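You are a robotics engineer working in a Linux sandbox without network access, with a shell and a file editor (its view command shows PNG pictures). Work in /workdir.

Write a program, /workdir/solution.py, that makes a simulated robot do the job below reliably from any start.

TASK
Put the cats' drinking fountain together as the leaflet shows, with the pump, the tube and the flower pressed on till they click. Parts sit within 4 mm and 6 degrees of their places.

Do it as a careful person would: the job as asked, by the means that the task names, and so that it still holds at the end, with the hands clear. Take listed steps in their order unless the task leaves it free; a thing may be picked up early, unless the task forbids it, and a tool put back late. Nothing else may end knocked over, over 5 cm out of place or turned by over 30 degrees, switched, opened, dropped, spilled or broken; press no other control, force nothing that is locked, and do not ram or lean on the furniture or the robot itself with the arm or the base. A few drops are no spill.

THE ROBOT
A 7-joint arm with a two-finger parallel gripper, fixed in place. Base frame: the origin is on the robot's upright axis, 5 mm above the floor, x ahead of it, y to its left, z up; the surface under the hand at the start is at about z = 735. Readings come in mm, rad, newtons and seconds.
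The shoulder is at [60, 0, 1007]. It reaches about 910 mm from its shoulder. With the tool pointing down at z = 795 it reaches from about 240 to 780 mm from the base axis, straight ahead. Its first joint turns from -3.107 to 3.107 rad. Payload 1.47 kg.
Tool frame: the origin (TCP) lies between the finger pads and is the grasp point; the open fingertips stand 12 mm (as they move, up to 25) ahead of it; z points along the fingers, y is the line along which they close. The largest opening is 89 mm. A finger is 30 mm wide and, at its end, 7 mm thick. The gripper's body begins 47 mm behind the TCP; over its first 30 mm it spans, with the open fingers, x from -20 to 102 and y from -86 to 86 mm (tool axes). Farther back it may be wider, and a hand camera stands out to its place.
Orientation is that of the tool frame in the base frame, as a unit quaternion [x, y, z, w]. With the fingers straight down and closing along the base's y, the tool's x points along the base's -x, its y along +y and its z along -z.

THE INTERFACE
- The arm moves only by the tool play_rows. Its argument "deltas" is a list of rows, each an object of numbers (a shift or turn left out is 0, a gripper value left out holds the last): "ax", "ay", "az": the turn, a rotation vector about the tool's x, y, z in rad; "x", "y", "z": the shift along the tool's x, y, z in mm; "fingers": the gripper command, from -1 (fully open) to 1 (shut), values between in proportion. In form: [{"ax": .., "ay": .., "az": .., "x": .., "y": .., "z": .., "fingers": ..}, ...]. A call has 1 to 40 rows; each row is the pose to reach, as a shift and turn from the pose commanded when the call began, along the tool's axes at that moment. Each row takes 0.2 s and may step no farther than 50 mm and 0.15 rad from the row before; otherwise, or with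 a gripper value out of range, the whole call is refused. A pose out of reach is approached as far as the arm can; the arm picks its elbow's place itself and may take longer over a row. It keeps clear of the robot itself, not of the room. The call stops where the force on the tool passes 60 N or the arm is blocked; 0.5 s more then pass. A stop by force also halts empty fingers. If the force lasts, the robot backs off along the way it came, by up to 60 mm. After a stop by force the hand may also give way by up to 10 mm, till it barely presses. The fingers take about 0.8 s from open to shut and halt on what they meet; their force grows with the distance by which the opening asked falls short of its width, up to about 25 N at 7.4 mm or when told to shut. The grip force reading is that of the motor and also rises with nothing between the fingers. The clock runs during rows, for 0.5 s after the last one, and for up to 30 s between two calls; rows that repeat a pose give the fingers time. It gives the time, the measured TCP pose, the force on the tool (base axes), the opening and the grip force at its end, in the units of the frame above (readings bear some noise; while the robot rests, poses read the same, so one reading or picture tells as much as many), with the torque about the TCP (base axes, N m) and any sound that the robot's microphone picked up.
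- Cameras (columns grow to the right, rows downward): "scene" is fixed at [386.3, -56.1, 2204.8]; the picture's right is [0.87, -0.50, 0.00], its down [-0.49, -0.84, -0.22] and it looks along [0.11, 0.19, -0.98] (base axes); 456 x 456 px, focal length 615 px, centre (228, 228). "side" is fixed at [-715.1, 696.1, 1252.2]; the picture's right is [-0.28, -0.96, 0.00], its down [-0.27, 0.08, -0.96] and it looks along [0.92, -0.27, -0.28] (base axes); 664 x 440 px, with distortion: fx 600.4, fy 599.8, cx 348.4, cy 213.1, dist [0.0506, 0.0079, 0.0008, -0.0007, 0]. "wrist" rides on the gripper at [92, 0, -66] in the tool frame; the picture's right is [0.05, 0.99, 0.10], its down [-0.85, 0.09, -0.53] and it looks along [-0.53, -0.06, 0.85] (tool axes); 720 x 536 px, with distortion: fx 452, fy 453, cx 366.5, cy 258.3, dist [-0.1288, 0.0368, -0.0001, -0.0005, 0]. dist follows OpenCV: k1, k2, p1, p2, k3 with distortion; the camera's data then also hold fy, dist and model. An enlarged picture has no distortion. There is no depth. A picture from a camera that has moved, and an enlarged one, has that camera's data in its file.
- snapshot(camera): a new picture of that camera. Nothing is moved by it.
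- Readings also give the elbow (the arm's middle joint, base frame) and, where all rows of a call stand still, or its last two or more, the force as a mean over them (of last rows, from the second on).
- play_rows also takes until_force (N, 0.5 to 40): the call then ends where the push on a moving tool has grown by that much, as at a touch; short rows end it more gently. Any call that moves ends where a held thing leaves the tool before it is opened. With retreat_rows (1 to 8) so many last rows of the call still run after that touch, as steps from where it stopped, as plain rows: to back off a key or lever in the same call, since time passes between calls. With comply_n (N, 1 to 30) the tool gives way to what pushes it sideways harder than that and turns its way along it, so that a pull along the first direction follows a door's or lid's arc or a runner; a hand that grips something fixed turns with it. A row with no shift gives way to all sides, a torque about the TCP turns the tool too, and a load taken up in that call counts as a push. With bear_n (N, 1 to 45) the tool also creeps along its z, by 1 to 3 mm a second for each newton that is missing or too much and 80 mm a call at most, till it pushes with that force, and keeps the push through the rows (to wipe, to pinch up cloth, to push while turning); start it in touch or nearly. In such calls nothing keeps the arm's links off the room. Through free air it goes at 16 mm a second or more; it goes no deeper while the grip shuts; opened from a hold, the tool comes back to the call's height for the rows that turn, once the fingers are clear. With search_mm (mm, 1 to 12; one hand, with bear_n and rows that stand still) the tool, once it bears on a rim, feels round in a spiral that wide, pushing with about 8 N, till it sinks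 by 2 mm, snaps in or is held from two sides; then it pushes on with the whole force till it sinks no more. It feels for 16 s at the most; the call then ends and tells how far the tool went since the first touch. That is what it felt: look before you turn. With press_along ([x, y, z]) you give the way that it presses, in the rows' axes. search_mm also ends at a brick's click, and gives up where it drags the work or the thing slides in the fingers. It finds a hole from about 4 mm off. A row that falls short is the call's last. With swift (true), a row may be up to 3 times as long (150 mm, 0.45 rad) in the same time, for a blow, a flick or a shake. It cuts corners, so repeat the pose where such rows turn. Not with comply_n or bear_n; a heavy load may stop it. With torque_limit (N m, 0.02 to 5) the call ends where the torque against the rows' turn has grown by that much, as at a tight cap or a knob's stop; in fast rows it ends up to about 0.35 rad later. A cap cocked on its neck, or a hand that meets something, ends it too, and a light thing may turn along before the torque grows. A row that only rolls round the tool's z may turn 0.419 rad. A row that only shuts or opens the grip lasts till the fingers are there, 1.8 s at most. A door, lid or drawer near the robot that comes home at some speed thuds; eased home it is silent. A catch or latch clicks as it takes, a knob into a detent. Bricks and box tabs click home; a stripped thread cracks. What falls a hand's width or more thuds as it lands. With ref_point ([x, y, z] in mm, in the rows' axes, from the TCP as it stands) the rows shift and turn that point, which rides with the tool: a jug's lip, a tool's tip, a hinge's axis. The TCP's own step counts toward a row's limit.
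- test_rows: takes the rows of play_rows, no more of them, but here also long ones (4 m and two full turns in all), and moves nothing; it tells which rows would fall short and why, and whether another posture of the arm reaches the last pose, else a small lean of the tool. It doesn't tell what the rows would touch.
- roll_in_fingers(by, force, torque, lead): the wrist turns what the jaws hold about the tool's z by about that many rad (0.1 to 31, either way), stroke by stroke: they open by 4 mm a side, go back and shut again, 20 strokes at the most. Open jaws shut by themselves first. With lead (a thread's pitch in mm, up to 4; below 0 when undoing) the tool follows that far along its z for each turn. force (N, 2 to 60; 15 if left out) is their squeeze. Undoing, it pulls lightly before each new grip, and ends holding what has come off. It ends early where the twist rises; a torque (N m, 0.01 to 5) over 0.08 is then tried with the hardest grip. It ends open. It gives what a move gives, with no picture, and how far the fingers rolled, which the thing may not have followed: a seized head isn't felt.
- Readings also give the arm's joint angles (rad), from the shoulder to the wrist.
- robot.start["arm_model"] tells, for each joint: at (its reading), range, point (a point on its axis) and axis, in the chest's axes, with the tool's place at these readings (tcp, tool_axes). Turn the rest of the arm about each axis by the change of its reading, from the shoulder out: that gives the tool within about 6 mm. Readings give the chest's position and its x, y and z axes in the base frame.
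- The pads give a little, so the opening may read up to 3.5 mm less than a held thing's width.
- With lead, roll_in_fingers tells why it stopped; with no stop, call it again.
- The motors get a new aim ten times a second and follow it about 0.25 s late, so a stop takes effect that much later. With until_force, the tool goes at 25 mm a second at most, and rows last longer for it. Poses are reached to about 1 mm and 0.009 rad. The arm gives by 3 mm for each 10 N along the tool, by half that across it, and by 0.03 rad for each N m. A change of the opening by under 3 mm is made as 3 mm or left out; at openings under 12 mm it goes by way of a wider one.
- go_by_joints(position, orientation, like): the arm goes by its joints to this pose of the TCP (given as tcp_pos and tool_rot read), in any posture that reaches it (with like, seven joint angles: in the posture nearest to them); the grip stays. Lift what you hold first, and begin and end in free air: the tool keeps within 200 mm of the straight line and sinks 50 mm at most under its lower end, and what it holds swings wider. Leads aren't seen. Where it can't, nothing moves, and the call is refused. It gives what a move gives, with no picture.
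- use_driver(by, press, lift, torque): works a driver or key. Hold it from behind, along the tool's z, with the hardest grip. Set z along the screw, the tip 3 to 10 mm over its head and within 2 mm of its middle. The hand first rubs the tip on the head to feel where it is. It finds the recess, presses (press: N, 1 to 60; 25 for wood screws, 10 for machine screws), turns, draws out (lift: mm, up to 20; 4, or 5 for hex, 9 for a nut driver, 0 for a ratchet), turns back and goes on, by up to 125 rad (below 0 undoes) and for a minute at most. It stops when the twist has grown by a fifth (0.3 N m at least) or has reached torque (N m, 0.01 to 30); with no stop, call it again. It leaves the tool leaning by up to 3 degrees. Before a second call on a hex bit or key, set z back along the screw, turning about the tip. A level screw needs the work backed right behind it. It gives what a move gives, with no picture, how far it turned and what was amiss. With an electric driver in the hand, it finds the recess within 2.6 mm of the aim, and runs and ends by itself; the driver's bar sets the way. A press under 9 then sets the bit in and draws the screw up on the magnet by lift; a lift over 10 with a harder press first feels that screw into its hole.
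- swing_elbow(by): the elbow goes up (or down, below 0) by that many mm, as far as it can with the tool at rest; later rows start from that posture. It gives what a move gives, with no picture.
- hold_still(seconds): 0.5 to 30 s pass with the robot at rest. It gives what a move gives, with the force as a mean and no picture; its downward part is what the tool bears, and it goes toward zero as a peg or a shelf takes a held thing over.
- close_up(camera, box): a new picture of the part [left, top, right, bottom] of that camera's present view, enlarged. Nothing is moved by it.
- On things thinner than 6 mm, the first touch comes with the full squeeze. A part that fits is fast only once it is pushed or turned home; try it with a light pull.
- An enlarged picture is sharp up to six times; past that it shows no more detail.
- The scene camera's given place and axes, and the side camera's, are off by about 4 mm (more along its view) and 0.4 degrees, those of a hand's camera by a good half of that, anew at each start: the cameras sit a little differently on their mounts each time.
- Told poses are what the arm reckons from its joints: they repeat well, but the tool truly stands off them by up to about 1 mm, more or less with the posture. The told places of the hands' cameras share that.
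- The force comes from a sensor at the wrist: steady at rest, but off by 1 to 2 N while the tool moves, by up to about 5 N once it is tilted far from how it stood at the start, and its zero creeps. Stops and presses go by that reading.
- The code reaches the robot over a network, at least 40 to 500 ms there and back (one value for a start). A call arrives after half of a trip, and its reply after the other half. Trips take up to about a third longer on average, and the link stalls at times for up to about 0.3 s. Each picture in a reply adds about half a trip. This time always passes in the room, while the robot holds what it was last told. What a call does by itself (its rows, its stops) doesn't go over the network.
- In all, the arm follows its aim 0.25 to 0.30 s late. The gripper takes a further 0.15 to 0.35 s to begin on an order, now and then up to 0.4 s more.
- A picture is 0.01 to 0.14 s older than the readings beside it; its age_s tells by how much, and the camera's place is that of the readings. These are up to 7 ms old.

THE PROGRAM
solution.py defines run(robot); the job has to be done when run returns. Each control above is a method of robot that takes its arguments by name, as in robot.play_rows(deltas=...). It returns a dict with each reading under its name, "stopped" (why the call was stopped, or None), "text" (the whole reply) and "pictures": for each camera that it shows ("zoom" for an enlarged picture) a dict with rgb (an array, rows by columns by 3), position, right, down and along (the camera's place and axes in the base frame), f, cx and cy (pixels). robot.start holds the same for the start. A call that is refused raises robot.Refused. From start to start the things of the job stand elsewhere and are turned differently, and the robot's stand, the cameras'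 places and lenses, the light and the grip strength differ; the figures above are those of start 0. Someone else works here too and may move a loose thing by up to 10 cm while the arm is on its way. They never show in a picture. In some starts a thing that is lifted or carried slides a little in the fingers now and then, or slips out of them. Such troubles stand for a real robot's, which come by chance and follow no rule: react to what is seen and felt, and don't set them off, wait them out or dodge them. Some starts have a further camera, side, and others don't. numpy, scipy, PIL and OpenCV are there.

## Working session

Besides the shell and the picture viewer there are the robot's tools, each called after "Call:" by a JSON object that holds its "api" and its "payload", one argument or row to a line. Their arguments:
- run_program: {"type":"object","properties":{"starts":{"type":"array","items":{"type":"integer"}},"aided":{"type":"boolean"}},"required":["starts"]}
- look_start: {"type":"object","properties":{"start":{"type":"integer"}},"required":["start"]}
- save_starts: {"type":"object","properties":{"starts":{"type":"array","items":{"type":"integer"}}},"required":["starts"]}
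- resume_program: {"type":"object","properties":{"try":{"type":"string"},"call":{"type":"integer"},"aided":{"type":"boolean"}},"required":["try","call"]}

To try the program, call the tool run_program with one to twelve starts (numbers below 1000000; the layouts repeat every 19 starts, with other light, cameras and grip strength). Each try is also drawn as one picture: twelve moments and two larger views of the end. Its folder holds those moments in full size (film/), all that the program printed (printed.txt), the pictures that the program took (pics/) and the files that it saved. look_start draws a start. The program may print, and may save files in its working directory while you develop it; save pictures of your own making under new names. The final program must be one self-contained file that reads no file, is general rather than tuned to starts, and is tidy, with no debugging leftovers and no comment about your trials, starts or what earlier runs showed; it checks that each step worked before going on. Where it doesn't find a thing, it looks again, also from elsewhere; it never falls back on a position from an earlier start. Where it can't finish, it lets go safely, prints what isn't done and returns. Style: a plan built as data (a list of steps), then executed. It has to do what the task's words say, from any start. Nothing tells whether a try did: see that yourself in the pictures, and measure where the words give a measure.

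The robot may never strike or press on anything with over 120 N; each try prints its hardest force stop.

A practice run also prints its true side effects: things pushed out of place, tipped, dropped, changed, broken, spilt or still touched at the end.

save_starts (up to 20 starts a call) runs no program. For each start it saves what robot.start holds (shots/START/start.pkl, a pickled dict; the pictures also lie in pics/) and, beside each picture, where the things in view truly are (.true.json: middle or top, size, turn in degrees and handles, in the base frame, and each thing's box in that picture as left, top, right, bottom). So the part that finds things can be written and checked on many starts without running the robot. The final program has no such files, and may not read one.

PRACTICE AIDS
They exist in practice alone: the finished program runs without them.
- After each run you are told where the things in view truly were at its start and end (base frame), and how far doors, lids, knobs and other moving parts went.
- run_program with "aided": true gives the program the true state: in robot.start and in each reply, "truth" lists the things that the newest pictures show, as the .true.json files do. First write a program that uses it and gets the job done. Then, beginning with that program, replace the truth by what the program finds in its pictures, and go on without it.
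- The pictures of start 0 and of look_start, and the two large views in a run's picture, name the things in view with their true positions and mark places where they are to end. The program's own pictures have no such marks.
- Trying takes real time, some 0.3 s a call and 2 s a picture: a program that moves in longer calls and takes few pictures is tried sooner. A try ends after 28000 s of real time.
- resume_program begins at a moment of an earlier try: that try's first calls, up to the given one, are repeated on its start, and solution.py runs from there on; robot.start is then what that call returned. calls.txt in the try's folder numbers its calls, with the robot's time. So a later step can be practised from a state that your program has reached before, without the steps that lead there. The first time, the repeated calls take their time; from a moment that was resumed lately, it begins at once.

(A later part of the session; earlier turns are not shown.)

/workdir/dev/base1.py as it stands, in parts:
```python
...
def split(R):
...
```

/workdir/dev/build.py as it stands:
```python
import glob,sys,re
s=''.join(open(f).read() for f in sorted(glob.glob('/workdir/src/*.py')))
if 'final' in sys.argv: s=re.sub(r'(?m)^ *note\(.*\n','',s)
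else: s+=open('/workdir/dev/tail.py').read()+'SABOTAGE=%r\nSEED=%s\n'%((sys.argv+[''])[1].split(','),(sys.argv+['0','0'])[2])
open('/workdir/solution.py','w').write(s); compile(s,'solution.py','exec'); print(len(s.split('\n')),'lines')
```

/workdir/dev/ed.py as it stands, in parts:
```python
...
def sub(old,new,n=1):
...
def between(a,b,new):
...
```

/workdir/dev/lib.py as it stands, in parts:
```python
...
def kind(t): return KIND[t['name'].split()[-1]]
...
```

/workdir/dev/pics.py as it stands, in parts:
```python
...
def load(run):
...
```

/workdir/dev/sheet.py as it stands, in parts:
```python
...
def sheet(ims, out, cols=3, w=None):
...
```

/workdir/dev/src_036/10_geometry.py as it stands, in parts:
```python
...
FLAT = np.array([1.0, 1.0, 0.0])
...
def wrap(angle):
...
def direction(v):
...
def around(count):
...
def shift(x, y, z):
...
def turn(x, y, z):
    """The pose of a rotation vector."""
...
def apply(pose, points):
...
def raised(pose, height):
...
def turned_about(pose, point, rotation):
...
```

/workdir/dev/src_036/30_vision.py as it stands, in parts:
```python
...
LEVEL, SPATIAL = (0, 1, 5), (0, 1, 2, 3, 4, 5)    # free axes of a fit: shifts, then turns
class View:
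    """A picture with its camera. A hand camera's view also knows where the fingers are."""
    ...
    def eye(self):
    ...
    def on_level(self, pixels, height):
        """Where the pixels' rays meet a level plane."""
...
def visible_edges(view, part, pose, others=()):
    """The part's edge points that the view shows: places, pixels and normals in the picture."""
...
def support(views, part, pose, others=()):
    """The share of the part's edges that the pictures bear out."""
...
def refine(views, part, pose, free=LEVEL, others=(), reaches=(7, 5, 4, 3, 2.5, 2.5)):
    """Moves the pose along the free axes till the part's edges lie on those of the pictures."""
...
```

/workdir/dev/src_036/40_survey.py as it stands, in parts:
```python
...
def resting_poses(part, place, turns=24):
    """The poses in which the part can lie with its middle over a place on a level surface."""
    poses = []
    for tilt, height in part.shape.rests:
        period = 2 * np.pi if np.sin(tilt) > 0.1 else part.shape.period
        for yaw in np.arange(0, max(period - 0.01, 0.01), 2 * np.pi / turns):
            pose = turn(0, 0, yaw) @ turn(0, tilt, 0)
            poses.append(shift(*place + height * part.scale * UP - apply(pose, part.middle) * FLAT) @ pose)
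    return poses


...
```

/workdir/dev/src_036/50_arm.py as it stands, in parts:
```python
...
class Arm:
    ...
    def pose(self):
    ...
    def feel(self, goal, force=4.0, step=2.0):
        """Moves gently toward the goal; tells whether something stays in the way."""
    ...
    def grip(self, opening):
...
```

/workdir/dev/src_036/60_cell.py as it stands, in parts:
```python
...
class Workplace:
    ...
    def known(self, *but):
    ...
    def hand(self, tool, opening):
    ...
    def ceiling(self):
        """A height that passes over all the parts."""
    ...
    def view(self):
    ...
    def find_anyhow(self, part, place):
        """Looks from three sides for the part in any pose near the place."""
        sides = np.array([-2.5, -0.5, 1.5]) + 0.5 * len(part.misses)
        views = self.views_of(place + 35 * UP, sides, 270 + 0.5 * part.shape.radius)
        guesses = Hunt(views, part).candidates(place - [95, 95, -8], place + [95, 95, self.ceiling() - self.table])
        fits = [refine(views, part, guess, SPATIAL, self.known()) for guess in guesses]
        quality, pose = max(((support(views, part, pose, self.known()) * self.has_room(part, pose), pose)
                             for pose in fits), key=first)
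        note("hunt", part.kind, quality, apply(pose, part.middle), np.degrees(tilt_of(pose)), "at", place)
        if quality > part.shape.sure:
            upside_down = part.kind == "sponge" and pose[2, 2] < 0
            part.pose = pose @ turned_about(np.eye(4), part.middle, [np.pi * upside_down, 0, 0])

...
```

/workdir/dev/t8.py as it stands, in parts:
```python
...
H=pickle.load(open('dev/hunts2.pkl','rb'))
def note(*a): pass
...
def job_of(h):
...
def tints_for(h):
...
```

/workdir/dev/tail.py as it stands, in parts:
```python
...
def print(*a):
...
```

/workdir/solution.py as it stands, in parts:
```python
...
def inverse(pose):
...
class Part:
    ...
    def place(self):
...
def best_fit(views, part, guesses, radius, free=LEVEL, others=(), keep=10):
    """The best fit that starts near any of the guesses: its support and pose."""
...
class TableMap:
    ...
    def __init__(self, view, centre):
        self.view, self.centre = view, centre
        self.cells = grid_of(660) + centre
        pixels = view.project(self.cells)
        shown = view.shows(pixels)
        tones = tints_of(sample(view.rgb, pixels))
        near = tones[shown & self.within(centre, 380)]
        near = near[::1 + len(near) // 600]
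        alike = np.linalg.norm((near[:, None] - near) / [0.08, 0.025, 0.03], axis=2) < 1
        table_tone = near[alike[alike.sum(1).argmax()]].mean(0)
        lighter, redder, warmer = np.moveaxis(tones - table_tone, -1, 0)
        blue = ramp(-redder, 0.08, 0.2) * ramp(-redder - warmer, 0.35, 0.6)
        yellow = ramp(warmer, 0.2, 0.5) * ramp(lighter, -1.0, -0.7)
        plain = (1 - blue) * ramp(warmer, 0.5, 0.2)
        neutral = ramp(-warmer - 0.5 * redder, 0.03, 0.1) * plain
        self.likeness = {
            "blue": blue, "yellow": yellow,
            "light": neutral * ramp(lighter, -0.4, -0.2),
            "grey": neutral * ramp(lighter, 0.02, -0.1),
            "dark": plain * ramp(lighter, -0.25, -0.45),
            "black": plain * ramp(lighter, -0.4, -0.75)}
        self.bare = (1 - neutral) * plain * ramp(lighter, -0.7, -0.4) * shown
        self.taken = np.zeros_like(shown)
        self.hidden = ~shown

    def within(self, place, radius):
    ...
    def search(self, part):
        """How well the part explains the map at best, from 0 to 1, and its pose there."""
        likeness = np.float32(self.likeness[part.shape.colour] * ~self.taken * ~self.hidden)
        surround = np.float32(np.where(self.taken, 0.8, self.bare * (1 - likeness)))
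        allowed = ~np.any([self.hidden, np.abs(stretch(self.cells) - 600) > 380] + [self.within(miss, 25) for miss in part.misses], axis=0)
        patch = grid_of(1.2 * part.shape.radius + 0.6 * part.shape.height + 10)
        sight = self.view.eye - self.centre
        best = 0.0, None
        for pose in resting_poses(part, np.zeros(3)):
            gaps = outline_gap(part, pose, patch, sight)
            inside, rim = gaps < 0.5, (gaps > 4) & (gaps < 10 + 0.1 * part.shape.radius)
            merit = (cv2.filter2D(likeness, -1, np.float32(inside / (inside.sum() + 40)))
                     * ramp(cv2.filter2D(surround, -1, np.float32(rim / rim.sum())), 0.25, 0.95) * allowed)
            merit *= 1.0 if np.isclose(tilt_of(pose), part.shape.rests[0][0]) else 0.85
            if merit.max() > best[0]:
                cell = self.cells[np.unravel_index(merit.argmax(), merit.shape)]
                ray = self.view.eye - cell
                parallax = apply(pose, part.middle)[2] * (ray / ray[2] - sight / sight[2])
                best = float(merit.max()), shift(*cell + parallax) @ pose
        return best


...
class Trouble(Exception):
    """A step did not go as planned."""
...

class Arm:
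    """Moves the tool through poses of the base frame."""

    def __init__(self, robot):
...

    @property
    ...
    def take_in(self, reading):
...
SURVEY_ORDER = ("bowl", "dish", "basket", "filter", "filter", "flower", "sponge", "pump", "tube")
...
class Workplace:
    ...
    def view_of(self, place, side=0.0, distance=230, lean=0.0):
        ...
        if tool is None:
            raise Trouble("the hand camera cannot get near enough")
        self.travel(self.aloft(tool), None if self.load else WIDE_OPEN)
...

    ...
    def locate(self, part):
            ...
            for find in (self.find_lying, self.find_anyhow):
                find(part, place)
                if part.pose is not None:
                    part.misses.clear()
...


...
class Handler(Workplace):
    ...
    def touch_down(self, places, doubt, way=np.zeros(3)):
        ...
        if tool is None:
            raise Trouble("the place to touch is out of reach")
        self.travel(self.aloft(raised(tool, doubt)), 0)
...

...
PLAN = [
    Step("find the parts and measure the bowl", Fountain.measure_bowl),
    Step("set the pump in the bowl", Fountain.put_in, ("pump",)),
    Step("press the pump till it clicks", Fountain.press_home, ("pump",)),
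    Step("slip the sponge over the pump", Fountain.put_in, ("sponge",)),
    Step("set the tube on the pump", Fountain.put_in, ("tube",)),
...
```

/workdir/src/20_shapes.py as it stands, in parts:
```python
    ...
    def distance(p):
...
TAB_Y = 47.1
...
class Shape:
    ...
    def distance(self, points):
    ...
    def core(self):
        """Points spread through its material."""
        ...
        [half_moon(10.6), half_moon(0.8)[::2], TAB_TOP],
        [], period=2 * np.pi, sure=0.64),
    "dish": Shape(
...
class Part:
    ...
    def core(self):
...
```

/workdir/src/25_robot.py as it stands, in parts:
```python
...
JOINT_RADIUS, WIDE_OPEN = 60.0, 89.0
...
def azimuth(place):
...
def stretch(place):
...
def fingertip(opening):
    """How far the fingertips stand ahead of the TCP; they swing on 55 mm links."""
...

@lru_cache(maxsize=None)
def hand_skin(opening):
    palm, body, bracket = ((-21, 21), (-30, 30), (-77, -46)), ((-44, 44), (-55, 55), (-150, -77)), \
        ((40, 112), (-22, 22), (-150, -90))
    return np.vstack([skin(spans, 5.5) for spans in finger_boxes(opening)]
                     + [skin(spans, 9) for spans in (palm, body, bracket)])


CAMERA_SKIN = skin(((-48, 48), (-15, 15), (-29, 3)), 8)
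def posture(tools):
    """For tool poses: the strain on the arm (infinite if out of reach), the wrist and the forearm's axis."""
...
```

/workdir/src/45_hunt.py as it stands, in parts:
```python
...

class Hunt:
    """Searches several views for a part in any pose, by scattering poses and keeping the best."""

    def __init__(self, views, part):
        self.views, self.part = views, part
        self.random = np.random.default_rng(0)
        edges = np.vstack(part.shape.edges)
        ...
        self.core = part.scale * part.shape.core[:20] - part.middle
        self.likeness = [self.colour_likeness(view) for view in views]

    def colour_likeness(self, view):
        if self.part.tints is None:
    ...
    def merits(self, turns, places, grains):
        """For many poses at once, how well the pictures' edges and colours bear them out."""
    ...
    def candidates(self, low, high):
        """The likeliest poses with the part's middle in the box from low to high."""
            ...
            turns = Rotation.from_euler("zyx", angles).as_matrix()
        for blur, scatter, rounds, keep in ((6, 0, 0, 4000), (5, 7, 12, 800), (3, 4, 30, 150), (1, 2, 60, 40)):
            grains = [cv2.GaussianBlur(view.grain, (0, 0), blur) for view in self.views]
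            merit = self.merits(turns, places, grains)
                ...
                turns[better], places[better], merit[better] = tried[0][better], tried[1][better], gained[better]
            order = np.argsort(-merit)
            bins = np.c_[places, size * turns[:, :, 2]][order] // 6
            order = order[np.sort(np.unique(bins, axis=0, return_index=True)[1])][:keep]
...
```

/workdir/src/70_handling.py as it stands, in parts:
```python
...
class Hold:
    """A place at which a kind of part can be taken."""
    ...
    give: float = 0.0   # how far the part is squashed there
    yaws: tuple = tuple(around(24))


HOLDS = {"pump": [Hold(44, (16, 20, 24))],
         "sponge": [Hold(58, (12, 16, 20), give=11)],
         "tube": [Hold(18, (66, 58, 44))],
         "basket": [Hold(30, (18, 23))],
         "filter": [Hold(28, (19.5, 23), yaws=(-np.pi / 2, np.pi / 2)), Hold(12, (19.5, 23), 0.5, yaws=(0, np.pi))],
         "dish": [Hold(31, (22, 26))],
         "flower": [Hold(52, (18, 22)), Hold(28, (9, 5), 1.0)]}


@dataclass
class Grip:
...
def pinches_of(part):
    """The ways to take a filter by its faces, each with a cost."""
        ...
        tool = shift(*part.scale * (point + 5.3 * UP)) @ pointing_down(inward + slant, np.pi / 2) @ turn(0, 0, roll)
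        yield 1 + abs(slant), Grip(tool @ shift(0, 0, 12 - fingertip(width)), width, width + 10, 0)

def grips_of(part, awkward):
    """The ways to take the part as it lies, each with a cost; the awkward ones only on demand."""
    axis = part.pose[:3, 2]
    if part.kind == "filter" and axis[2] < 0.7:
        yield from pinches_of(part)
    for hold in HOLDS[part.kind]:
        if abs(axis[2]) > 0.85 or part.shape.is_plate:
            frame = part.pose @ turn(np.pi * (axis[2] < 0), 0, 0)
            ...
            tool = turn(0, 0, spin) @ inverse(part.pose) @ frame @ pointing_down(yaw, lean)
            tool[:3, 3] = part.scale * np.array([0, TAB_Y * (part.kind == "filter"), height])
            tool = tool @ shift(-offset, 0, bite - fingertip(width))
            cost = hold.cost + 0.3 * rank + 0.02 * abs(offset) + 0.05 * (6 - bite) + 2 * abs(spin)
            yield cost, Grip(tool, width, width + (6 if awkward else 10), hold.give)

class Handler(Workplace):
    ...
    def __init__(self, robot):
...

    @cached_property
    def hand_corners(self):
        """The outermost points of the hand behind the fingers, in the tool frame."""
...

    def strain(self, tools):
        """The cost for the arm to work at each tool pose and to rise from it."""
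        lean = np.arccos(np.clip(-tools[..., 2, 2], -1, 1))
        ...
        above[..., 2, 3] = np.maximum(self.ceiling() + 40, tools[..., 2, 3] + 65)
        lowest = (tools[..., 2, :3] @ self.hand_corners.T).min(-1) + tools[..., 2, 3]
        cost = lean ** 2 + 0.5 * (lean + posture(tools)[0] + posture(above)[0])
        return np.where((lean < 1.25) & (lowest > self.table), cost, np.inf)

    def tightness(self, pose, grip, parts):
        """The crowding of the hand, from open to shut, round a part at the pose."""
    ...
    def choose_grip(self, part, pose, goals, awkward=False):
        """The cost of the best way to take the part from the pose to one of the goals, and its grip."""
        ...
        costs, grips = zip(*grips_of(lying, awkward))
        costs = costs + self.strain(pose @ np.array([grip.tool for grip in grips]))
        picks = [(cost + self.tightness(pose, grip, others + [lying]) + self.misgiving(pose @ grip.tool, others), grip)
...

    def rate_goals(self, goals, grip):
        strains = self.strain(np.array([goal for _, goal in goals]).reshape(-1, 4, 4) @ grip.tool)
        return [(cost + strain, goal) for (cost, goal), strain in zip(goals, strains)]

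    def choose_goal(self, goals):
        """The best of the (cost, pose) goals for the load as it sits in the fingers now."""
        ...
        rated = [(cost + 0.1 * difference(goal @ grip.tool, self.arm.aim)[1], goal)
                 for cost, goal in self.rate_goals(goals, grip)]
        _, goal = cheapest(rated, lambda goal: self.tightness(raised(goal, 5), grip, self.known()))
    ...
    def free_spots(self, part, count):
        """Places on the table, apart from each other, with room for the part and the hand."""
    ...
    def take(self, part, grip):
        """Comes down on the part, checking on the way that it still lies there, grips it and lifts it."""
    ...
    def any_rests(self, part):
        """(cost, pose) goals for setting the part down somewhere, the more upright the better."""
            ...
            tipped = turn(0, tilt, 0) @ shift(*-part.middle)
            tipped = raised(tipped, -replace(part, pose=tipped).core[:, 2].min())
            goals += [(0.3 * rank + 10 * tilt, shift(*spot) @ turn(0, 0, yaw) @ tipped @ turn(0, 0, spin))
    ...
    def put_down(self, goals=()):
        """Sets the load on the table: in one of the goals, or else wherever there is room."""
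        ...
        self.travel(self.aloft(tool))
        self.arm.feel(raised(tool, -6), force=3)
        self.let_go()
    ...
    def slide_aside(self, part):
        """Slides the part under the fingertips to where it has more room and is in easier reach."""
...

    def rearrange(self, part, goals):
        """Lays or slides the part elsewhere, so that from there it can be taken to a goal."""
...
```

```bash
cd /workdir/dev && python3 - <<'E'
from ed import *
between('''    @cached_property
    def hand_corners(self):''','''        """The cost for the arm''','''    @lru_cache(maxsize=None)
    def hand_corners(self, opening):
        """The hand's outermost points, in the tool frame."""
        points = self.hand(np.eye(4), opening)
        return points[ConvexHull(points).vertices]

    def strain(self, tools, opening=0):
''')
sub('self.hand_corners.T','self.hand_corners(round(opening)).T')
sub('(lowest > self.table)','(lowest > self.table + 1)')
sub('self.strain(pose @ np.array([grip.tool for grip in grips]))','[self.strain(pose @ grip.tool, grip.width) for grip in grips]' if 0 else 'self.strain(pose @ np.array([grip.tool for grip in grips]), WIDE_OPEN)')
sub('.reshape(-1, 4, 4) @ grip.tool)','.reshape(-1, 4, 4) @ grip.tool, grip.width)')
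sub('tipped = raised(tipped, -replace','tipped = raised(tipped, 3 - replace')
sub('self.arm.feel(raised(tool, -6), force=3)','self.arm.feel(raised(tool, -8), force=3)')
E
cd .. && python3 dev/t9.py | head -7;  python3 dev/t8.py 41 42 43
```

```text
3264
2304
(26, np.float64(0.7), 40) [22.26  2.72  1.01  1.77]
(26, np.float64(-0.25), 39) [22.51  1.49  1.01  1.77]
(26, np.float64(-0.52), 41) [23.75  1.99  1.01  1.96]
(26, np.float64(-0.4), 41) [23.84  1.82  1.01  1.96]
(26, np.float64(0.55), 41) [23.85  2.41  1.01  1.96]
41 flower q 0.69 tilt 179 180 [0.39 0.14 0.88] 6s stretch 617
   cost 21.0 width 26 pick lean 0.52 goal tilt 1.57 place lean 1.05 8s
42 flower q 0.86 tilt 179 180 [0.7  0.09 1.41] 6s stretch 493
   cost 19.1 width 48 pick lean 0.51 goal tilt 1.57 place lean 1.05 8s
43 flower q 0.88 tilt 179 180 [-0.22  0.41  1.56] 6s stretch 505
   cost 19.2 width 48 pick lean 0.53 goal tilt 1.57 place lean 1.05 7s
```

```bash
cd /workdir/dev && python3 - <<'E'
from ed import *
sub('def strain(self, tools, opening=0):','def strain(self, tools):')
sub('''        lowest = (tools[..., 2, :3] @ self.hand_corners(round(opening)).T).min(-1) + tools[..., 2, 3]
        cost = lean ** 2 + 0.5 * (lean + posture(tools)[0] + posture(above)[0])
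        return np.where((lean < 1.25) & (lowest > self.table + 1), cost, np.inf)
''','''        return np.where(lean < 1.25, lean ** 2 + 0.5 * (lean + posture(tools)[0] + posture(above)[0]), np.inf)
''')
sub(', WIDE_OPEN)\n        picks',')\n        picks')
between('    def rate_goals(self','    def choose_goal','''    def rate_goals(self, goals, grip, clearance=1.0):
        """Adds the arm's strain to the (cost, pose) goals, and drops those with the hand too near the table."""
        tools = np.array([goal for _, goal in goals]).reshape(-1, 4, 4) @ grip.tool
        heights = (tools[:, 2, :3] @ self.hand_corners(round(grip.width)).T).min(1) + tools[:, 2, 3] - self.table
        return [(cost + strain, goal) for (cost, goal), strain, height in zip(goals, self.strain(tools), heights)
                if strain < np.inf and height > clearance]

''')
sub('for cost, goal in self.rate_goals(goals, grip)]','for cost, goal in self.rate_goals(goals, grip, clearance=-4)]')
E
cd .. && python3 dev/t8.py 41 42 43; cat > dev/t9.py <<'E'
from t8 import *
h=H[32]; j=job_of(h); part=[p for p in j.parts if p.kind==h['kind'] and p.pose is None][0]
part.tints=tints_for(h); views=[view(l) for l in h['logs']]; j.views_of=lambda *a: views; j.find_anyhow(part,h['place'])
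P=part.pose; print(P, j.table, 'dir',np.degrees(wrap(direction(-P[:,1])-azimuth(part.place))))
j.parts=[j.bowl,part]; j.bowl.pose=shift(0,400,0)@j.bowl.pose
for r in (450,550,625):
  row=''
  for a in range(0,181,20):
    part.pose=turned_about(P,apply(P,part.middle),[0,0,np.radians(a)-direction(-P[:,1])]); part.pose=shift(*(np.array([60+r,0,0])-part.place)*FLAT)@part.pose
    costs,grips=zip(*pinches_of(part)); c=costs+j.strain(part.pose@np.array([g.tool for g in grips]))
    t=[k+j.tightness(part.pose,g,[part]) for k,g in zip(c,grips) if k<np.inf]
    row+=' %4.1f/%4.1f'%(c.min(),min(t,default=np.inf))
  print(r,row)
E
python3 dev/t9.py
```

```text
41 flower q 0.69 tilt 179 180 [0.39 0.14 0.88] 5s stretch 617
   cost 21.0 width 26 pick lean 0.52 goal tilt 1.57 place lean 1.05 6s
42 flower q 0.86 tilt 179 180 [0.7  0.09 1.41] 6s stretch 493
   cost 19.1 width 48 pick lean 0.51 goal tilt 1.57 place lean 1.05 6s
43 flower q 0.88 tilt 179 180 [-0.22  0.41  1.56] 6s stretch 505
   cost 19.2 width 48 pick lean 0.53 goal tilt 1.57 place lean 1.05 6s
[[ -0.96  -0.25  -0.1  560.33]
 [ -0.27   0.9    0.35 348.02]
 [ -0.     0.37  -0.93 743.13]
 [  0.     0.     0.     1.  ]] 734.4613601349979 dir -112.90344802556079
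450   inf/ inf  4.0/ inf  3.5/ inf  3.4/ inf  3.3/ inf  3.2/ inf  3.2/ inf  3.3/ inf  3.8/ inf  inf/ inf
550   inf/ inf  inf/ inf  3.5/ inf  3.4/ inf  3.3/ inf  3.3/ inf  3.3/ inf  4.1/ inf  inf/ inf  inf/ inf
625   inf/ inf  inf/ inf  3.5/ inf  3.5/ inf  3.3/ inf  3.5/ inf  3.7/ inf  inf/ inf  inf/ inf  inf/ inf
```

```bash
cd /workdir/dev && python3 - <<'E'
from ed import *
sub('Grip(tool @ shift(0, 0, 12 - fingertip(width)), width, width + 10, 0)','Grip(tool @ shift(0, 0, 9 - fingertip(width)), width, width + 7, 0)')
E
cd .. && python3 dev/t9.py | tail -3;  python3 dev/t8.py 30 32
```

```text
450   inf/ inf  4.0/ inf  3.5/ inf  3.4/ 4.4  3.3/ 4.2  3.2/ 4.1  3.2/ 4.1  3.3/ inf  3.9/ inf  inf/ inf
550   inf/ inf  inf/ inf  3.5/ inf  3.4/ 4.4  3.3/ 4.2  3.3/ 4.2  3.3/ inf  4.2/ inf  inf/ inf  inf/ inf
625   inf/ inf  inf/ inf  3.5/ inf  3.5/ 4.4  3.3/ 4.2  3.5/ inf  3.7/ inf  inf/ inf  inf/ inf  inf/ inf
30 filter q 0.94 tilt 159 159 [-1.38 -0.19 -0.18] 6s stretch 590
   no grip 0s
32 filter q 0.93 tilt 159 159 [ 0.02 -1.35  0.23] 6s stretch 625
   no grip 0s
```

```bash
cd /workdir/dev && python3 - <<'E'
from ed import *
sub('''        [], period=2 * np.pi, sure=0.64),''','''        [], period=2 * np.pi, rests=((0, 0), (2.77, 8.8)), sure=0.64),''')
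sub('pose = turn(0, 0, yaw) @ turn(0, tilt, 0)','pose = turn(0, 0, yaw) @ turn(tilt, 0, 0)')
sub('''    yaws: tuple = tuple(around(24))
''','''    yaws: tuple = tuple(around(24))
    y: float = 0.0      # how far it lies off the part's axis
''')
sub('''         "filter": [Hold(28, (19.5, 23), yaws=(-np.pi / 2, np.pi / 2)), Hold(12, (19.5, 23), 0.5, yaws=(0, np.pi))],
''','''         "filter": [Hold(28, (19.5, 23), yaws=(-np.pi / 2, np.pi / 2), y=TAB_Y),
                    Hold(12, (19.5, 23), 0.5, yaws=(0, np.pi), y=TAB_Y)],
''')
sub('''Hold(28, (9, 5), 1.0)]}
''','''Hold(28, (9, 5), 1.0)]}
ACROSS_FILTER = Hold(76, (5,), 1.0, yaws=(0, np.pi), y=44.8)
''')
sub('''    axis = part.pose[:3, 2]
    if part.kind == "filter" and axis[2] < 0.7:
        yield from pinches_of(part)
    for hold in HOLDS[part.kind]:
''','''    axis, holds = part.pose[:3, 2], HOLDS[part.kind]
    if part.kind == "filter" and axis[2] < 0.7:
        holds = holds + [ACROSS_FILTER]
        yield from pinches_of(part)
    for hold in holds:
''')
sub('np.array([0, TAB_Y * (part.kind == "filter"), height])','np.array([0, hold.y, height])')
sub('Grip(tool, width, width + (6 if awkward else 10), hold.give)','Grip(tool, width, min(width + (6 if awkward else 10), WIDE_OPEN), hold.give)')
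between('    def rearrange(self',None,'''    def stages(self, part, goals):
        """(cost, pose) goals on the table from which the part can be taken on to one of the goals."""
        rated = [(self.choose_grip(part, pose, goals)[0] + 0.5 * rank, pose)
                 for rank, spot in enumerate(self.free_spots(part, 2)) for pose in resting_poses(part, spot, 12)]
        return [(cost, pose @ turn(0, 0, spin)) for cost, pose in rated if cost < np.inf
                for spin in around(1 if part.kind == "filter" else 24)]

    def detours(self, part, goals):
        """Ever less direct choices of where to put the part first, and whether the grip may be awkward."""
        stages, rests = self.stages(part, goals), self.any_rests(part)
        yield stages, False
        yield stages, True
        yield stages + rests + (self.stages(part, rests) if part.kind == "filter" else []), True

    def rearrange(self, part, goals):
        """Lays or slides the part elsewhere, so that from there it can be taken to a goal."""
        for places, awkward in self.detours(part, goals):
            _, grip = self.choose_grip(part, part.pose, places, awkward)
            note("rearrange", part.kind, len(places), awkward, grip is not None and grip.width)
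            if grip:
                self.take(part, grip)
                self.put_down(places)
                return
        self.slide_aside(part)


''')
E
cd .. && tail -5 src/70_handling.py; for s in 53 54 55; do grep -n "SABOTAGE filter" -A2 runs/036_start$s/notes.txt | head -3; done; sed -n 548,553p runs/036_start56/calls.txt | cut -c1-150
```

```text
                self.put_down(places)
                return
        self.slide_aside(part)


204:SABOTAGE filter [-80.   5.   0.]
205-trouble: sabotage
206-    #286 t574.1 pic wrist
193:SABOTAGE filter [ 51. -50.   0.]
194-trouble: sabotage
195-    #271 t468.6 pic wrist
213:SABOTAGE filter [ 18. -19.   0.]
214-trouble: sabotage
215-    #301 t625.2 pic wrist
548 1039.5 s play_rows
549 1040.4 s play_rows
550 1041.6 s play_rows
551 1043.3 s play_rows
552 1044.3 s play_rows
553 1044.5 s snapshot
```

```bash
cd /workdir && cat > dev/t10.py <<'E'
from t8 import *
import lib
src=open('src/45_hunt.py').read()
def variant(name):
    s=src
    if 'R' in name:
        s=s.replace("            order = np.argsort(-merit)\n","""            cores = places[:, None] + self.core[:10] @ turns.transpose(0, 2, 1)
            buried = np.any([other.distance(cores) < -1 for other in OTHERS] + [cores[..., 2] < low[2] - 10], axis=0)
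            order = np.argsort(-merit * (1 - buried.mean(1)))
""")
    if 'W' in name: s=s.replace("((6, 0, 0, 4000), (5, 7, 12, 800), (3, 4, 30, 150), (1, 2, 60, 40))","((6, 0, 0, 3000), (5, 3 + size / 6, 20, 600), (3, 2 + size / 10, 60, 150), (1, 2, 60, 40))")
    if 'L' in name: s=s.replace("((6, 0, 0, 4000), (5, 7, 12, 800), (3, 4, 30, 150), (1, 2, 60, 40))","((8, 0, 0, 4000), (6, 3 + size / 5, 25, 1000), (3, 2 + size / 10, 60, 200), (1, 2, 80, 40))")
    exec(s,lib.__dict__)
for name in sys.argv[1].split(','):
  variant(name); row=''; t=time.time()
  for i in map(int,sys.argv[2:]):
    h=H[i]; j=job_of(h); part=[p for p in j.parts if p.kind==h['kind'] and p.pose is None][0]
    if 'tints' not in h: h['tints']=tints_for(h)
    part.tints=h['tints']; views=[view(l) for l in h['logs']]; j.views_of=lambda *a: views
    lib.OTHERS=[p for p in j.known() if np.linalg.norm((p.place-h['place'])[:2])<250]
    j.find_anyhow(part,h['place'])
    row+=' %d:%s'%(i,'-' if part.pose is None else 'ok' if np.linalg.norm(part.place-h['truth']['centre'])<4.5 else 'BAD')
  print(name,row,'%.0fs'%(time.time()-t),flush=True)
E
(python3 dev/t10.py R,RW 6 7 8 16 29 30 31 32 35 36 37 39 41 44 &  python3 dev/t10.py W,RL 6 7 8 16 29 30 31 32 35 36 37 39 41 44; wait)
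```

```text
R  6:- 7:- 8:- 16:- 29:ok 30:ok 31:ok 32:ok 35:- 36:- 37:- 39:- 41:ok 44:ok 87s
W  6:- 7:- 8:- 16:- 29:ok 30:ok 31:ok 32:ok 35:- 36:- 37:- 39:ok 41:ok 44:ok 90s
RW  6:- 7:- 8:- 16:- 29:ok 30:ok 31:ok 32:ok 35:- 36:- 37:- 39:ok 41:ok 44:ok 92s
RL  6:- 7:- 8:- 16:- 29:ok 30:ok 31:ok 32:ok 35:- 36:- 37:- 39:ok 41:ok 44:ok 108s
```

```bash
cd /workdir && cat > dev/t11.py <<'E'
from t8 import *
ims=[]
for i in (35,36,37):
    h=H[i]; j=job_of(h); part=[p for p in j.parts if p.kind==h['kind'] and p.pose is None][0]
    part.tints=tints_for(h); views=[view(l) for l in h['logs']]
    if i==35:
        fits=[refine(views,part,shift(*h['truth']['centre'])@turn(0,0,a)@turn(0,b,0)@turn(-np.pi/2,0,0)@shift(*-part.middle),SPATIAL,j.known()) for a in around(36) for b in (-.3,-.1,.1,.3)]
        q,P=max(((support(views,part,p,j.known()),p) for p in fits),key=first)
    hu=Hunt(views,part); g=[cv2.GaussianBlur(v.grain,(0,0),1) for v in views]
    C=hu.candidates(h['place']-[95,95,-8],h['place']+[95,95,j.ceiling()-j.table])
    m=lambda Ps: hu.merits(np.array(Ps)[:,:3,:3],np.array([apply(p,part.middle) for p in Ps]),g)
    print(i,support(views,part,P,j.known()),m([P]),m(C)[[0,10,39]],np.median(part.tints,0),part.tints.std(0))
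    ims+=[np.uint8(views[0].rgb)[::2,::2],np.uint8(np.dstack([hu.likeness[0]*255]*3))[::2,::2]]
sheet(ims,'pics/a.png',6)
E
python3 dev/t11.py
```

```text
35 0.7594383358955383 [1.7] [1.64 1.52 1.42] [ 4.53 -0.04 -0.1 ] [0.37 0.02 0.04]
36 0.7723342776298523 [1.67] [2.33 1.86 1.59] [ 4.53 -0.04 -0.1 ] [0.37 0.02 0.04]
37 0.8147217035293579 [1.51] [2.35 1.92 1.59] [ 4.53 -0.04 -0.1 ] [0.37 0.02 0.04]
```

View /workdir/pics/a.png

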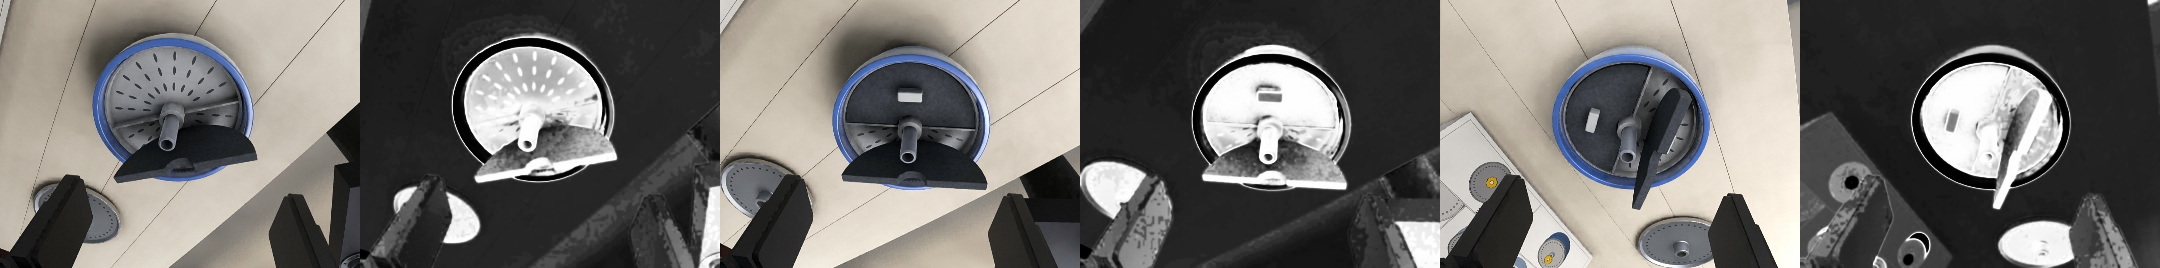

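```bash
cd /workdir/dev && python3 - <<'E'
from ed import *
sub('''    def __init__(self, views, part):
        self.views, self.part = views, part
''','''    def __init__(self, views, part, known):
        self.views, self.part = views, part
''')
sub('''        self.likeness = [self.colour_likeness(view) for view in views]
''','''        self.likeness = [self.colour_likeness(view) for view in views]
        self.grains = [unexplained_grain(view, known) for view in views]
''')
sub('[cv2.GaussianBlur(view.grain, (0, 0), blur) for view in self.views]','[cv2.GaussianBlur(grain, (0, 0), blur) for grain in self.grains]')
sub('''class Hunt:
''','''def unexplained_grain(view, parts):
    """The view's grain without the edges of the given parts."""
    grain = view.grain.copy()
    for part in parts:
        _, pixels, normals = visible_edges(view, part, part.pose, parts)
        along = 2 * normals[:, ::-1] * [1, -1]
        cv2.polylines(grain, np.int32(np.stack([pixels - along, pixels + along], axis=1).round()), False, (0, 0), 7)
    return grain


class Hunt:
''')
sub('Hunt(views, part).candidates(place - [95, 95, -8], place + [95, 95, self.ceiling() - self.table])','Hunt(views, part, self.known()).candidates(place - [95, 95, -8], place + [95, 95, self.ceiling() - self.table])')
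E
cd .. && sed -i "s|    exec(s,lib.__dict__)|    if 'D' in name: s=s.replace('        return np.float32(1 / (1 + dot','        misfit[..., 0] *= np.where(misfit[..., 0] < 0, 0.5, 1.5)\\\\n        return np.float32(1 / (1 + dot')\n    exec(s,lib.__dict__)|" dev/t10.py && (python3 dev/t10.py W,RW 6 7 8 16 29 30 31 32 35 36 37 39 41 44 &  python3 dev/t10.py WD,RWD 6 7 8 16 29 30 31 32 35 36 37 39 41 44; wait)
```

```text
WD  6:ok 7:- 8:ok 16:- 29:ok 30:ok 31:ok 32:ok 35:BAD 36:ok 37:- 39:ok 41:ok 44:ok 92s
W  6:ok 7:- 8:ok 16:- 29:ok 30:ok 31:ok 32:ok 35:- 36:- 37:- 39:ok 41:ok 44:ok 93s
RWD  6:ok 7:- 8:ok 16:- 29:ok 30:ok 31:ok 32:ok 35:ok 36:- 37:ok 39:ok 41:ok 44:ok 95s
RW  6:ok 7:- 8:- 16:- 29:ok 30:ok 31:ok 32:ok 35:ok 36:ok 37:- 39:ok 41:ok 44:ok 95s
```

```bash
cd /workdir && A="0 1 2 3 4 5 9 10 11 12 13 14 15 17 18 19 20 21 22 23 24 25 26 27 28 33 34 38 40 42 43"; (python3 dev/t10.py RW $A &  python3 dev/t10.py RWD $A; wait) | sed 's/ [0-9]*:ok//g'
```

```text
RWD  5:BAD 17:- 18:- 23:- 230s
RW  17:- 24:- 231s
```

```bash
cd /workdir/dev && python3 - <<'E'
from ed import *
sub("        self.views, self.part = views, part\n","        self.views, self.part, self.known = views, part, known\n")
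sub("""            order = np.argsort(-merit)
""","""            cores = places[:, None] + self.core[:10] @ turns.transpose(0, 2, 1)
            buried = np.any([other.distance(cores) < -1 for other in self.known], axis=0)
            order = np.argsort(-merit * (1 - buried.mean(1)))
""")
sub("""        for blur, scatter, rounds, keep in ((6, 0, 0, 4000), (5, 7, 12, 800), (3, 4, 30, 150), (1, 2, 60, 40)):
""","""        passes = (6, 0, 0, 3000), (5, 3 + size / 6, 20, 600), (3, 2 + size / 10, 60, 150), (1, 2, 60, 40)
        for blur, scatter, rounds, keep in passes:
""")
E
cd .. && python3 - <<'E'
import glob,json,numpy as np
# how far do parts lie from the scene centre / the bowl?
import sys; sys.path.insert(0,'dev')
from lib import *
R=[]
for d in glob.glob('shots/*'):
    s=pickle.load(open(d+'/start.pkl','rb')); v=View(s['pictures']['scene']); c=v.on_level([v.size/2],735)[0]
    T=json.load(open(glob.glob(d+'/pics/*scene.true.json')[0])); T=T['things'] if isinstance(T,dict) else T
    b=[t for t in T if 'bowl' in t['name']]
    for t in T:
        if 'leaflet' in t['name']: continue
        p=np.array(t['centre']); R.append((np.linalg.norm((p-c)[:2]),stretch(p),np.linalg.norm((p-b[0]['centre'])[:2]) if b else 0))
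R=np.array(R); print(len(R),R.max(0),R.min(0))
E
```

```text
540 [511.86 872.55 465.28] [  7.82 301.11   0.  ]
```

```bash
cd /workdir/dev && python3 - <<'E'
from ed import *
sub('''        allowed = ~np.any([self.hidden, np.abs(stretch(self.cells) - 600) > 380] + [self.within(miss, 25) for miss in part.misses], axis=0)
''','''        allowed = self.in_reach & ~np.any([self.within(miss, 25) for miss in part.misses], axis=0)
''')
sub('''        self.hidden = ~shown
''','''        self.shown = shown
        self.in_reach = shown & self.within(centre, 610) & (np.abs(stretch(self.cells) - 600) < 380)
''')
sub('* ~self.taken * ~self.hidden)','* ~self.taken * self.shown)')
sub('''class Arm:
''','''class OutOfReach(Trouble):
    """The arm cannot get to a place."""


class Arm:
''')
sub('raise Trouble("the hand camera cannot get near enough")','raise OutOfReach("the hand camera cannot get near enough")')
sub('raise Trouble("the place to touch is out of reach")','raise OutOfReach("the place to touch is out of reach")')
sub('''                find(part, place)
''','''                with suppress(OutOfReach):
                    find(part, place)
''')
E
cd .. && cat > dev/resume.py <<'E'
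# python3 dev/resume.py RUN N STEP : solution.py that goes on at PLAN[STEP] with the state logged at picture N
import subprocess,base64
from pics import *
run,n,step=sys.argv[1].replace('/','_start'),int(sys.argv[2]),int(sys.argv[3])
subprocess.run(['python3','dev/build.py']+sys.argv[4:])
L=load(run); l=L[n]; v=view(l); sc=[x for x in L.values() if x['cam']=='scene'][1]; sv=view(sc)
b=Part('bowl',sc['parts'][0]['pose'],sc['parts'][0]['scale'])
sys.argv=['']; from t8 import tints_for
P=[(p['pose'],p['scale'],p['seated'],tints_for(dict(run=run,kind=p['kind']))) for p in l['parts']]
nx=L[min(k for k in L if k>sc['n'])]
feet=np.vstack([apply(p['pose'],Part(p['kind'],p['pose'],p['scale']).hull)[:,:2] for p in nx['parts'] if p['pose'] is not None])
S=dict(table=l['table'],camera=inverse(v.tool)@v.told,camera_error=l['err'],scene_error=(b.pose-best_fit([sv],b,[b.pose],35,keep=1)[1])[:3,3],centre=sv.on_level([sv.size/2],735)[0],
       setbacks=0,sightings=[0,0,0],load=None,held=None,grip=None,firm=0,snags=[],worktop=cv2.convexHull(np.float32(feet)),clicks_explained=0)
open('solution.py','a').write('''
import base64
def _init(self, robot):
    S, P = pickle.loads(base64.b64decode(%r))
    self.__dict__.update(S); self.robot, self.arm = robot, Arm(robot)
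    self.arm.take_in(robot.hold_still(seconds=0.5)) 
    self.parts = [Part(k, *p) for k, p in zip(SURVEY_ORDER, P)]; self.bowl = self.parts[0]
del PLAN[:%d]
'''%(base64.b64encode(pickle.dumps((S,P))),step))
E
python3 dev/resume.py 036/54 271 7
```

```text
1789 lines
```

Call:
{"api": "resume_program", "payload": {
  "try": "036_start54",
  "call": 270,
  "aided": true
}}

```text
start 54: the program ran to its end; ended at 837 s after 130 calls; force stops 0; side effects: none; picture: runs/037_start54/film.png
truly, at the start (base frame, mm): fountain bowl middle [413.0, 504.0, 772.0], turned -57.0 degrees; sponge sleeve middle [358.0, 288.0, 746.0], turned 38.0 degrees; filter basket middle [631.0, 325.0, 748.0], turned 58.0 degrees; charcoal filter middle [90.0, 627.0, 747.0], turned -15.0 degrees; charcoal filter middle [531.0, 174.0, 747.0], turned -92.0 degrees; drinking dish middle [159.0, 809.0, 750.0], turned 42.0 degrees; fountain pump middle [294.0, 606.0, 755.0], turned -38.0 degrees; riser tube middle [325.0, 645.0, 775.0], turned 25.0 degrees; flower spout middle [260.0, 386.0, 747.0], turned -35.0 degrees
truly, at the end (base frame, mm): fountain bowl middle [343.0, 499.0, 772.0], turned -57.0 degrees; sponge sleeve middle [344.0, 499.0, 759.0], turned 37.0 degrees; filter basket middle [344.0, 499.0, 792.0], turned 96.0 degrees; charcoal filter middle [90.0, 627.0, 747.0], turned -15.0 degrees; charcoal filter middle [532.0, 384.0, 746.0], turned 174.0 degrees; drinking dish middle [159.0, 809.0, 750.0], turned 42.0 degrees; fountain pump middle [343.0, 499.0, 763.0], turned -77.0 degrees; riser tube middle [343.0, 499.0, 812.0], turned 16.0 degrees; flower spout middle [260.0, 386.0, 747.0], turned -35.0 degrees
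trouble: the fingertips did not touch where they should
trouble: the fingertips did not touch where they should
trouble: the fingertips did not touch where they should
trouble: the fingertips did not touch where they should
trouble: the fingertips did not touch where they should
trouble: the fingertips did not touch where they should
trouble: the fingertips did not touch where they should
trouble: the fingertips did not touch where they should
not done: lay the first filter in the basket; lay the second filter in
END seated 5 heard peak 4 N cpu 115
```

```bash
cd /workdir && grep -v " pic " runs/037_start54/notes.txt | head -12; cat > dev/t9.py <<'E'
from t8 import *
h=H[32]; j=job_of(h); part=[p for p in j.parts if p.kind==h['kind'] and p.pose is None][0]
part.tints=tints_for(h); views=[view(l) for l in h['logs']]; j.views_of=lambda *a: views; j.find_anyhow(part,h['place'])
print(part.scale)
costs,grips=zip(*grips_of(part,True)); c=costs+j.strain(part.pose@np.array([g.tool for g in grips]))
for k,g in sorted(zip(c,grips),key=first):
    if g.width>60 and k<2:
        pts=j.hand(part.pose@g.tool@shift(0, 0, fingertip(g.width) - fingertip(g.opening)),g.opening); d=part.distance(pts); print(k,g.opening,d.min(),apply(inverse(part.pose),pts[d.argmin()]),pts[:,2].min()-j.table)
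E
python3 dev/t9.py | head -8
```

```text
    locate filter 0.3 [371.1 487.9 742.9] 2.77
    hunt filter 0.87 [549.2 389.  746.9] 158.4 at [434.2 454.2 734.5]
    rearrange filter 24 False False
    rearrange filter 24 True False
    rearrange filter 3315 True False
    slide filter [10.6 10.6  0. ]
    locate filter 0.93 [558.2 345.4 742.9] 2.77
    rearrange filter 24 False False
    rearrange filter 24 True False
    rearrange filter 3315 True False
    slide filter [10.6 10.6  0. ]
    locate filter 0.93 [557.1 351.7 742.9] 2.77
0.9618618523567586
1.376691206493598 79.10150077911365 0.5429567729530619 [-15.     3.59   2.34] -2.870968825245427
1.460460850799167 79.10150077911365 -0.6218097456260122 [-16.2    3.59   2.01] -6.118147874971555
1.5351713282342758 79.10150077911365 -0.8020116137481406 [-18.     3.59   2.34] -2.8615024577087524
1.538260842743712 79.10150077911365 -0.8020116137481974 [23.    3.59  2.34] -2.8804351927822154
1.6210888937812302 79.10150077911365 -0.8020116137481974 [22.73  3.59  0.85] -4.28465602631195
1.6304698322458497 79.10150077911365 -0.8020116137481974 [-18.05   3.59   6.87] -7.9516397236311605
1.6925287319526028 79.10150077911365 -0.5328201594949722 [16.1   3.59  1.53] -5.7811617177537755
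```

```bash
cd /workdir/dev && python3 - <<'E'
from ed import *
sub('Hold(76, (5,), 1.0, yaws=(0, np.pi), y=44.8)','Hold(79, (-1,), 1.0, yaws=(0, np.pi), y=42.7)')
E
cd .. && python3 dev/t9.py | head -3; python3 dev/resume.py 036/54 271 7
```

```text
0.9618618523567586
1.3763600056281702 81.98708633618392 2.7178982762009687 [ 0.   82.07  0.78] 1.2529818058624187
1.4601624879188841 81.98708633618392 2.7178982762009354 [-15.15   0.07   0.32] -1.9952996555216487
1789 lines
```

Call:
{"api": "resume_program", "payload": {
  "try": "036_start54",
  "call": 270,
  "aided": true
}}

```text
start 54: the program ran to its end; ended at 2235 s after 621 calls; force stops 0; side effects: wf filter2 on the floor; picture: runs/038_start54/film.png
truly, at the start (base frame, mm): fountain bowl middle [413.0, 504.0, 772.0], turned -57.0 degrees; sponge sleeve middle [358.0, 288.0, 746.0], turned 38.0 degrees; filter basket middle [631.0, 325.0, 748.0], turned 58.0 degrees; charcoal filter middle [90.0, 627.0, 747.0], turned -15.0 degrees; charcoal filter middle [531.0, 174.0, 747.0], turned -92.0 degrees; drinking dish middle [159.0, 809.0, 750.0], turned 42.0 degrees; fountain pump middle [294.0, 606.0, 755.0], turned -38.0 degrees; riser tube middle [325.0, 645.0, 775.0], turned 25.0 degrees; flower spout middle [260.0, 386.0, 747.0], turned -35.0 degrees
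truly, at the end (base frame, mm): fountain bowl middle [343.0, 499.0, 772.0], turned -57.0 degrees; filter basket middle [344.0, 499.0, 792.0], turned 95.0 degrees; charcoal filter middle [385.0, 503.0, 795.0], turned -86.0 degrees; charcoal filter middle [823.0, -285.0, 6.0], turned -70.0 degrees; drinking dish middle [159.0, 809.0, 750.0], turned 42.0 degrees; riser tube middle [343.0, 499.0, 812.0], turned 16.0 degrees; flower spout middle [260.0, 386.0, 747.0], turned -35.0 degrees
trouble: the filter was not found
trouble: the filter was not found
trouble: the filter was not found
trouble: the filter was not found
trouble: the filter was not found
trouble: the filter was not found
trouble: the filter was not found
trouble: the filter was not found
trouble: the filter was not found
trouble: the filter was not found
trouble: the filter was not found
not done: lay the second filter in the basket; lower the dish over the
END seated 6 heard thud, thud peak 6 N cpu 455
```

```bash
cd /workdir && head -50 runs/038_start54/notes.txt | cut -c1-120
```

```text
    #4 t473.0 pic wrist
    locate filter 0.25 [371.3 488.2 742.9] 2.77
    #7 t479.9 pic wrist
    #10 t484.8 pic wrist
    #12 t488.8 pic wrist
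    hunt filter 0.66 [548.6 388.9 742.4] 165.45 at [434.2 454.2 734.5]
    rearrange filter 24 False False
    rearrange filter 24 True False
    rearrange filter 3315 True 75.99
    #15 t507.0 pic wrist
    confirm filter 0.56 [-0.94 -0.7   0.  ]
    #19 t514.0 pic wrist
    confirm filter 0.64 [0.79 0.44 0.  ]
    gripped filter 74.8 75.99 23.8 519.7 [549.  384.1 766.7]
    #26 t522.5 pic wrist
    in hand 0.89 0.12 [-0.3  1.  -0.7] [ 0.08 -0.02  0.02]
    #29 t528.9 pic wrist
    in hand 0.98 0.82 [0.39 0.14 0.14] [ 0.01 -0.01  0.01]
    #36 t544.5 pic wrist
    locate filter 0.19 [538.2 203.4 742.9] 2.77
    #39 t550.7 pic wrist
    #42 t555.6 pic wrist
    #44 t559.6 pic wrist
    hunt filter 0.23 [487.3 259.6 816.5] 114.57 at [523.  258.6 734.5]
    #47 t572.0 pic scene
    spot dish 0.97 [161.7 812.2 749.9]
    spot filter 0.92 [ 94.4 629.9 747. ]
    spot filter 0.33 [386.2 600.2 747. ]
    spot flower 0.65 [260.1 387.6 747.4]
    #51 t587.4 pic wrist
    locate filter 0.26 [ 87.5 601.3 742.9] 2.77
    #54 t592.7 pic wrist
    #56 t596.7 pic wrist
    #59 t601.9 pic wrist
    hunt filter 0.24 [146.2 638.8 815.6] 94.47 at [ 91.3 628.2 734.5]
    #62 t614.4 pic wrist
    locate filter 0.27 [327.  512.  734.5] 0.0
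    #65 t618.5 pic wrist
    #67 t622.6 pic wrist
    #69 t625.8 pic wrist
    hunt filter 0.3 [287.1 520.4 862.6] 100.98 at [343.2 498.3 734.5]
    untwist [-2.3  0.4  2.   2.2 -0.4  1.1  0.3]
    #74 t644.2 pic scene
    spot dish 0.97 [161.7 812.2 749.9]
    spot filter 0.62 [116.7 615.  747. ]
    spot filter 0.34 [386.2 600.2 747. ]
    spot flower 0.64 [260.1 387.6 747.4]
    #77 t657.9 pic wrist
    locate filter 0.33 [ 82.1 589.8 734.5] 0.0
    #79 t664.0 pic wrist
```

```bash
cd /workdir && grep -n HEARD runs/038_start54/notes.txt; python3 dev/pics.py 380 038/54:19,26,29,36,39,44,51,54,62,77; python3 - <<'E'
import sys; sys.path.insert(0,'dev')
from pics import *
L=load('038_start54')
for n in sorted(L)[:22]:
    r=L[n]['reading']; print(n,np.round(r['tcp_pos']),r['gripper_width'],np.round(r['joint angles'],1),[ (t['centre'],t['tilt']) for t in L[n]['truth'] or [] if kind(t)=='filter' and t['centre'][0]!=90][:1])
E
```

```text
171:    #218 t1088.1 HEARD thud, thud
4 [450. 470. 908.] 88.8 [ 0.5  0.6  0.5  1.5 -0.3  1.1  0.2] [([549.0, 390.0, 746.0], 159)]
7 [452. 407. 981.] 88.8 [ 0.6  0.3  0.2  1.6 -0.1  1.2  2. ] [([549.0, 390.0, 746.0], 159)]
10 [469. 490. 982.] 88.8 [ 0.6  0.7  0.5  1.1 -0.3  1.4  0.1] [([549.0, 390.0, 746.0], 159)]
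12 [386. 471. 982.] 88.8 [ 0.2  0.5  0.9  1.5 -0.4  1.3 -1.7] [([549.0, 390.0, 746.0], 159)]
15 [552. 373. 897.] 88.8 [0.2 0.5 0.4 1.6 0.  0.9 0.3] [([549.0, 390.0, 746.0], 159)]
19 [550. 376. 794.] 82.0 [ 0.3  0.7  0.4  1.7 -0.   0.7  0.3] [([549.0, 390.0, 746.0], 159)]
26 [549. 383. 808.] 74.8 [ 0.3  0.7  0.4  1.7 -0.   0.7  0.3] [([549.0, 389.0, 787.0], 160)]
29 [524. 263. 805.] 74.8 [ 0.   0.7  0.7  1.7 -0.7  1.2 -2.1] [([523.0, 258.0, 785.0], 158)]
36 [544. 268. 907.] 88.8 [ 0.1  0.4  0.4  1.8 -0.2  1.   0.1] [([549.0, 261.0, 892.0], 174)]
39 [524. 208. 982.] 88.8 [ 0.2  0.1  0.2  1.8 -0.   1.2  1.9] [([516.0, 206.0, 966.0], 175)]
42 [569. 279. 981.] 88.8 [ 0.1  0.4  0.5  1.5 -0.2  1.3  0.1] [([574.0, 273.0, 965.0], 174)]
44 [485. 292. 982.] 88.8 [-0.1  0.2  0.7  1.8 -0.1  1.2 -1.8] [([489.0, 299.0, 966.0], 175)]
47 [ 440. -175.  956.] 88.8 [-0.7 -0.2  0.3  2.2  0.1  1.1 -0. ] [([438.0, -183.0, 940.0], 175)]
51 [ 93. 650. 907.] 88.8 [ 1.   0.9  0.8  1.2 -0.6  1.3  0.3] [([100.0, 651.0, 891.0], 175)]
54 [141. 625. 982.] 88.8 [ 1.   0.6  0.6  1.2 -0.4  1.4  1.6] [([142.0, 617.0, 966.0], 175)]
56 [ 73. 675. 982.] 88.8 [ 1.2  1.   0.8  0.7 -0.7  1.6 -0.3] [([79.0, 679.0, 966.0], 175)]
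59 [ 56. 592. 982.] 88.8 [ 0.7  0.8  1.3  1.4 -0.8  1.5 -2. ] [([49.0, 596.0, 966.0], 176)]
62 [355. 517. 906.] 88.8 [ 0.4  0.6  0.8  1.6 -0.5  1.2  0.3] [([362.0, 514.0, 889.0], 175)]
65 [394. 497. 980.] 88.8 [ 0.5  0.5  0.6  1.4 -0.3  1.3  1.1] [([395.0, 489.0, 964.0], 175)]
67 [324. 545. 982.] 88.8 [ 0.5  0.7  1.   1.3 -0.6  1.4 -0.6] [([330.0, 550.0, 965.0], 175)]
69 [295. 483. 981.] 88.8 [ 0.   0.7  1.4  1.7 -0.7  1.4 -2. ] [([291.0, 490.0, 965.0], 176)]
74 [ 441. -176.  957.] 88.8 [-0.2 -0.2 -0.2  2.2 -0.   1.1  0. ] [([439.0, -183.0, 941.0], 176)]
```

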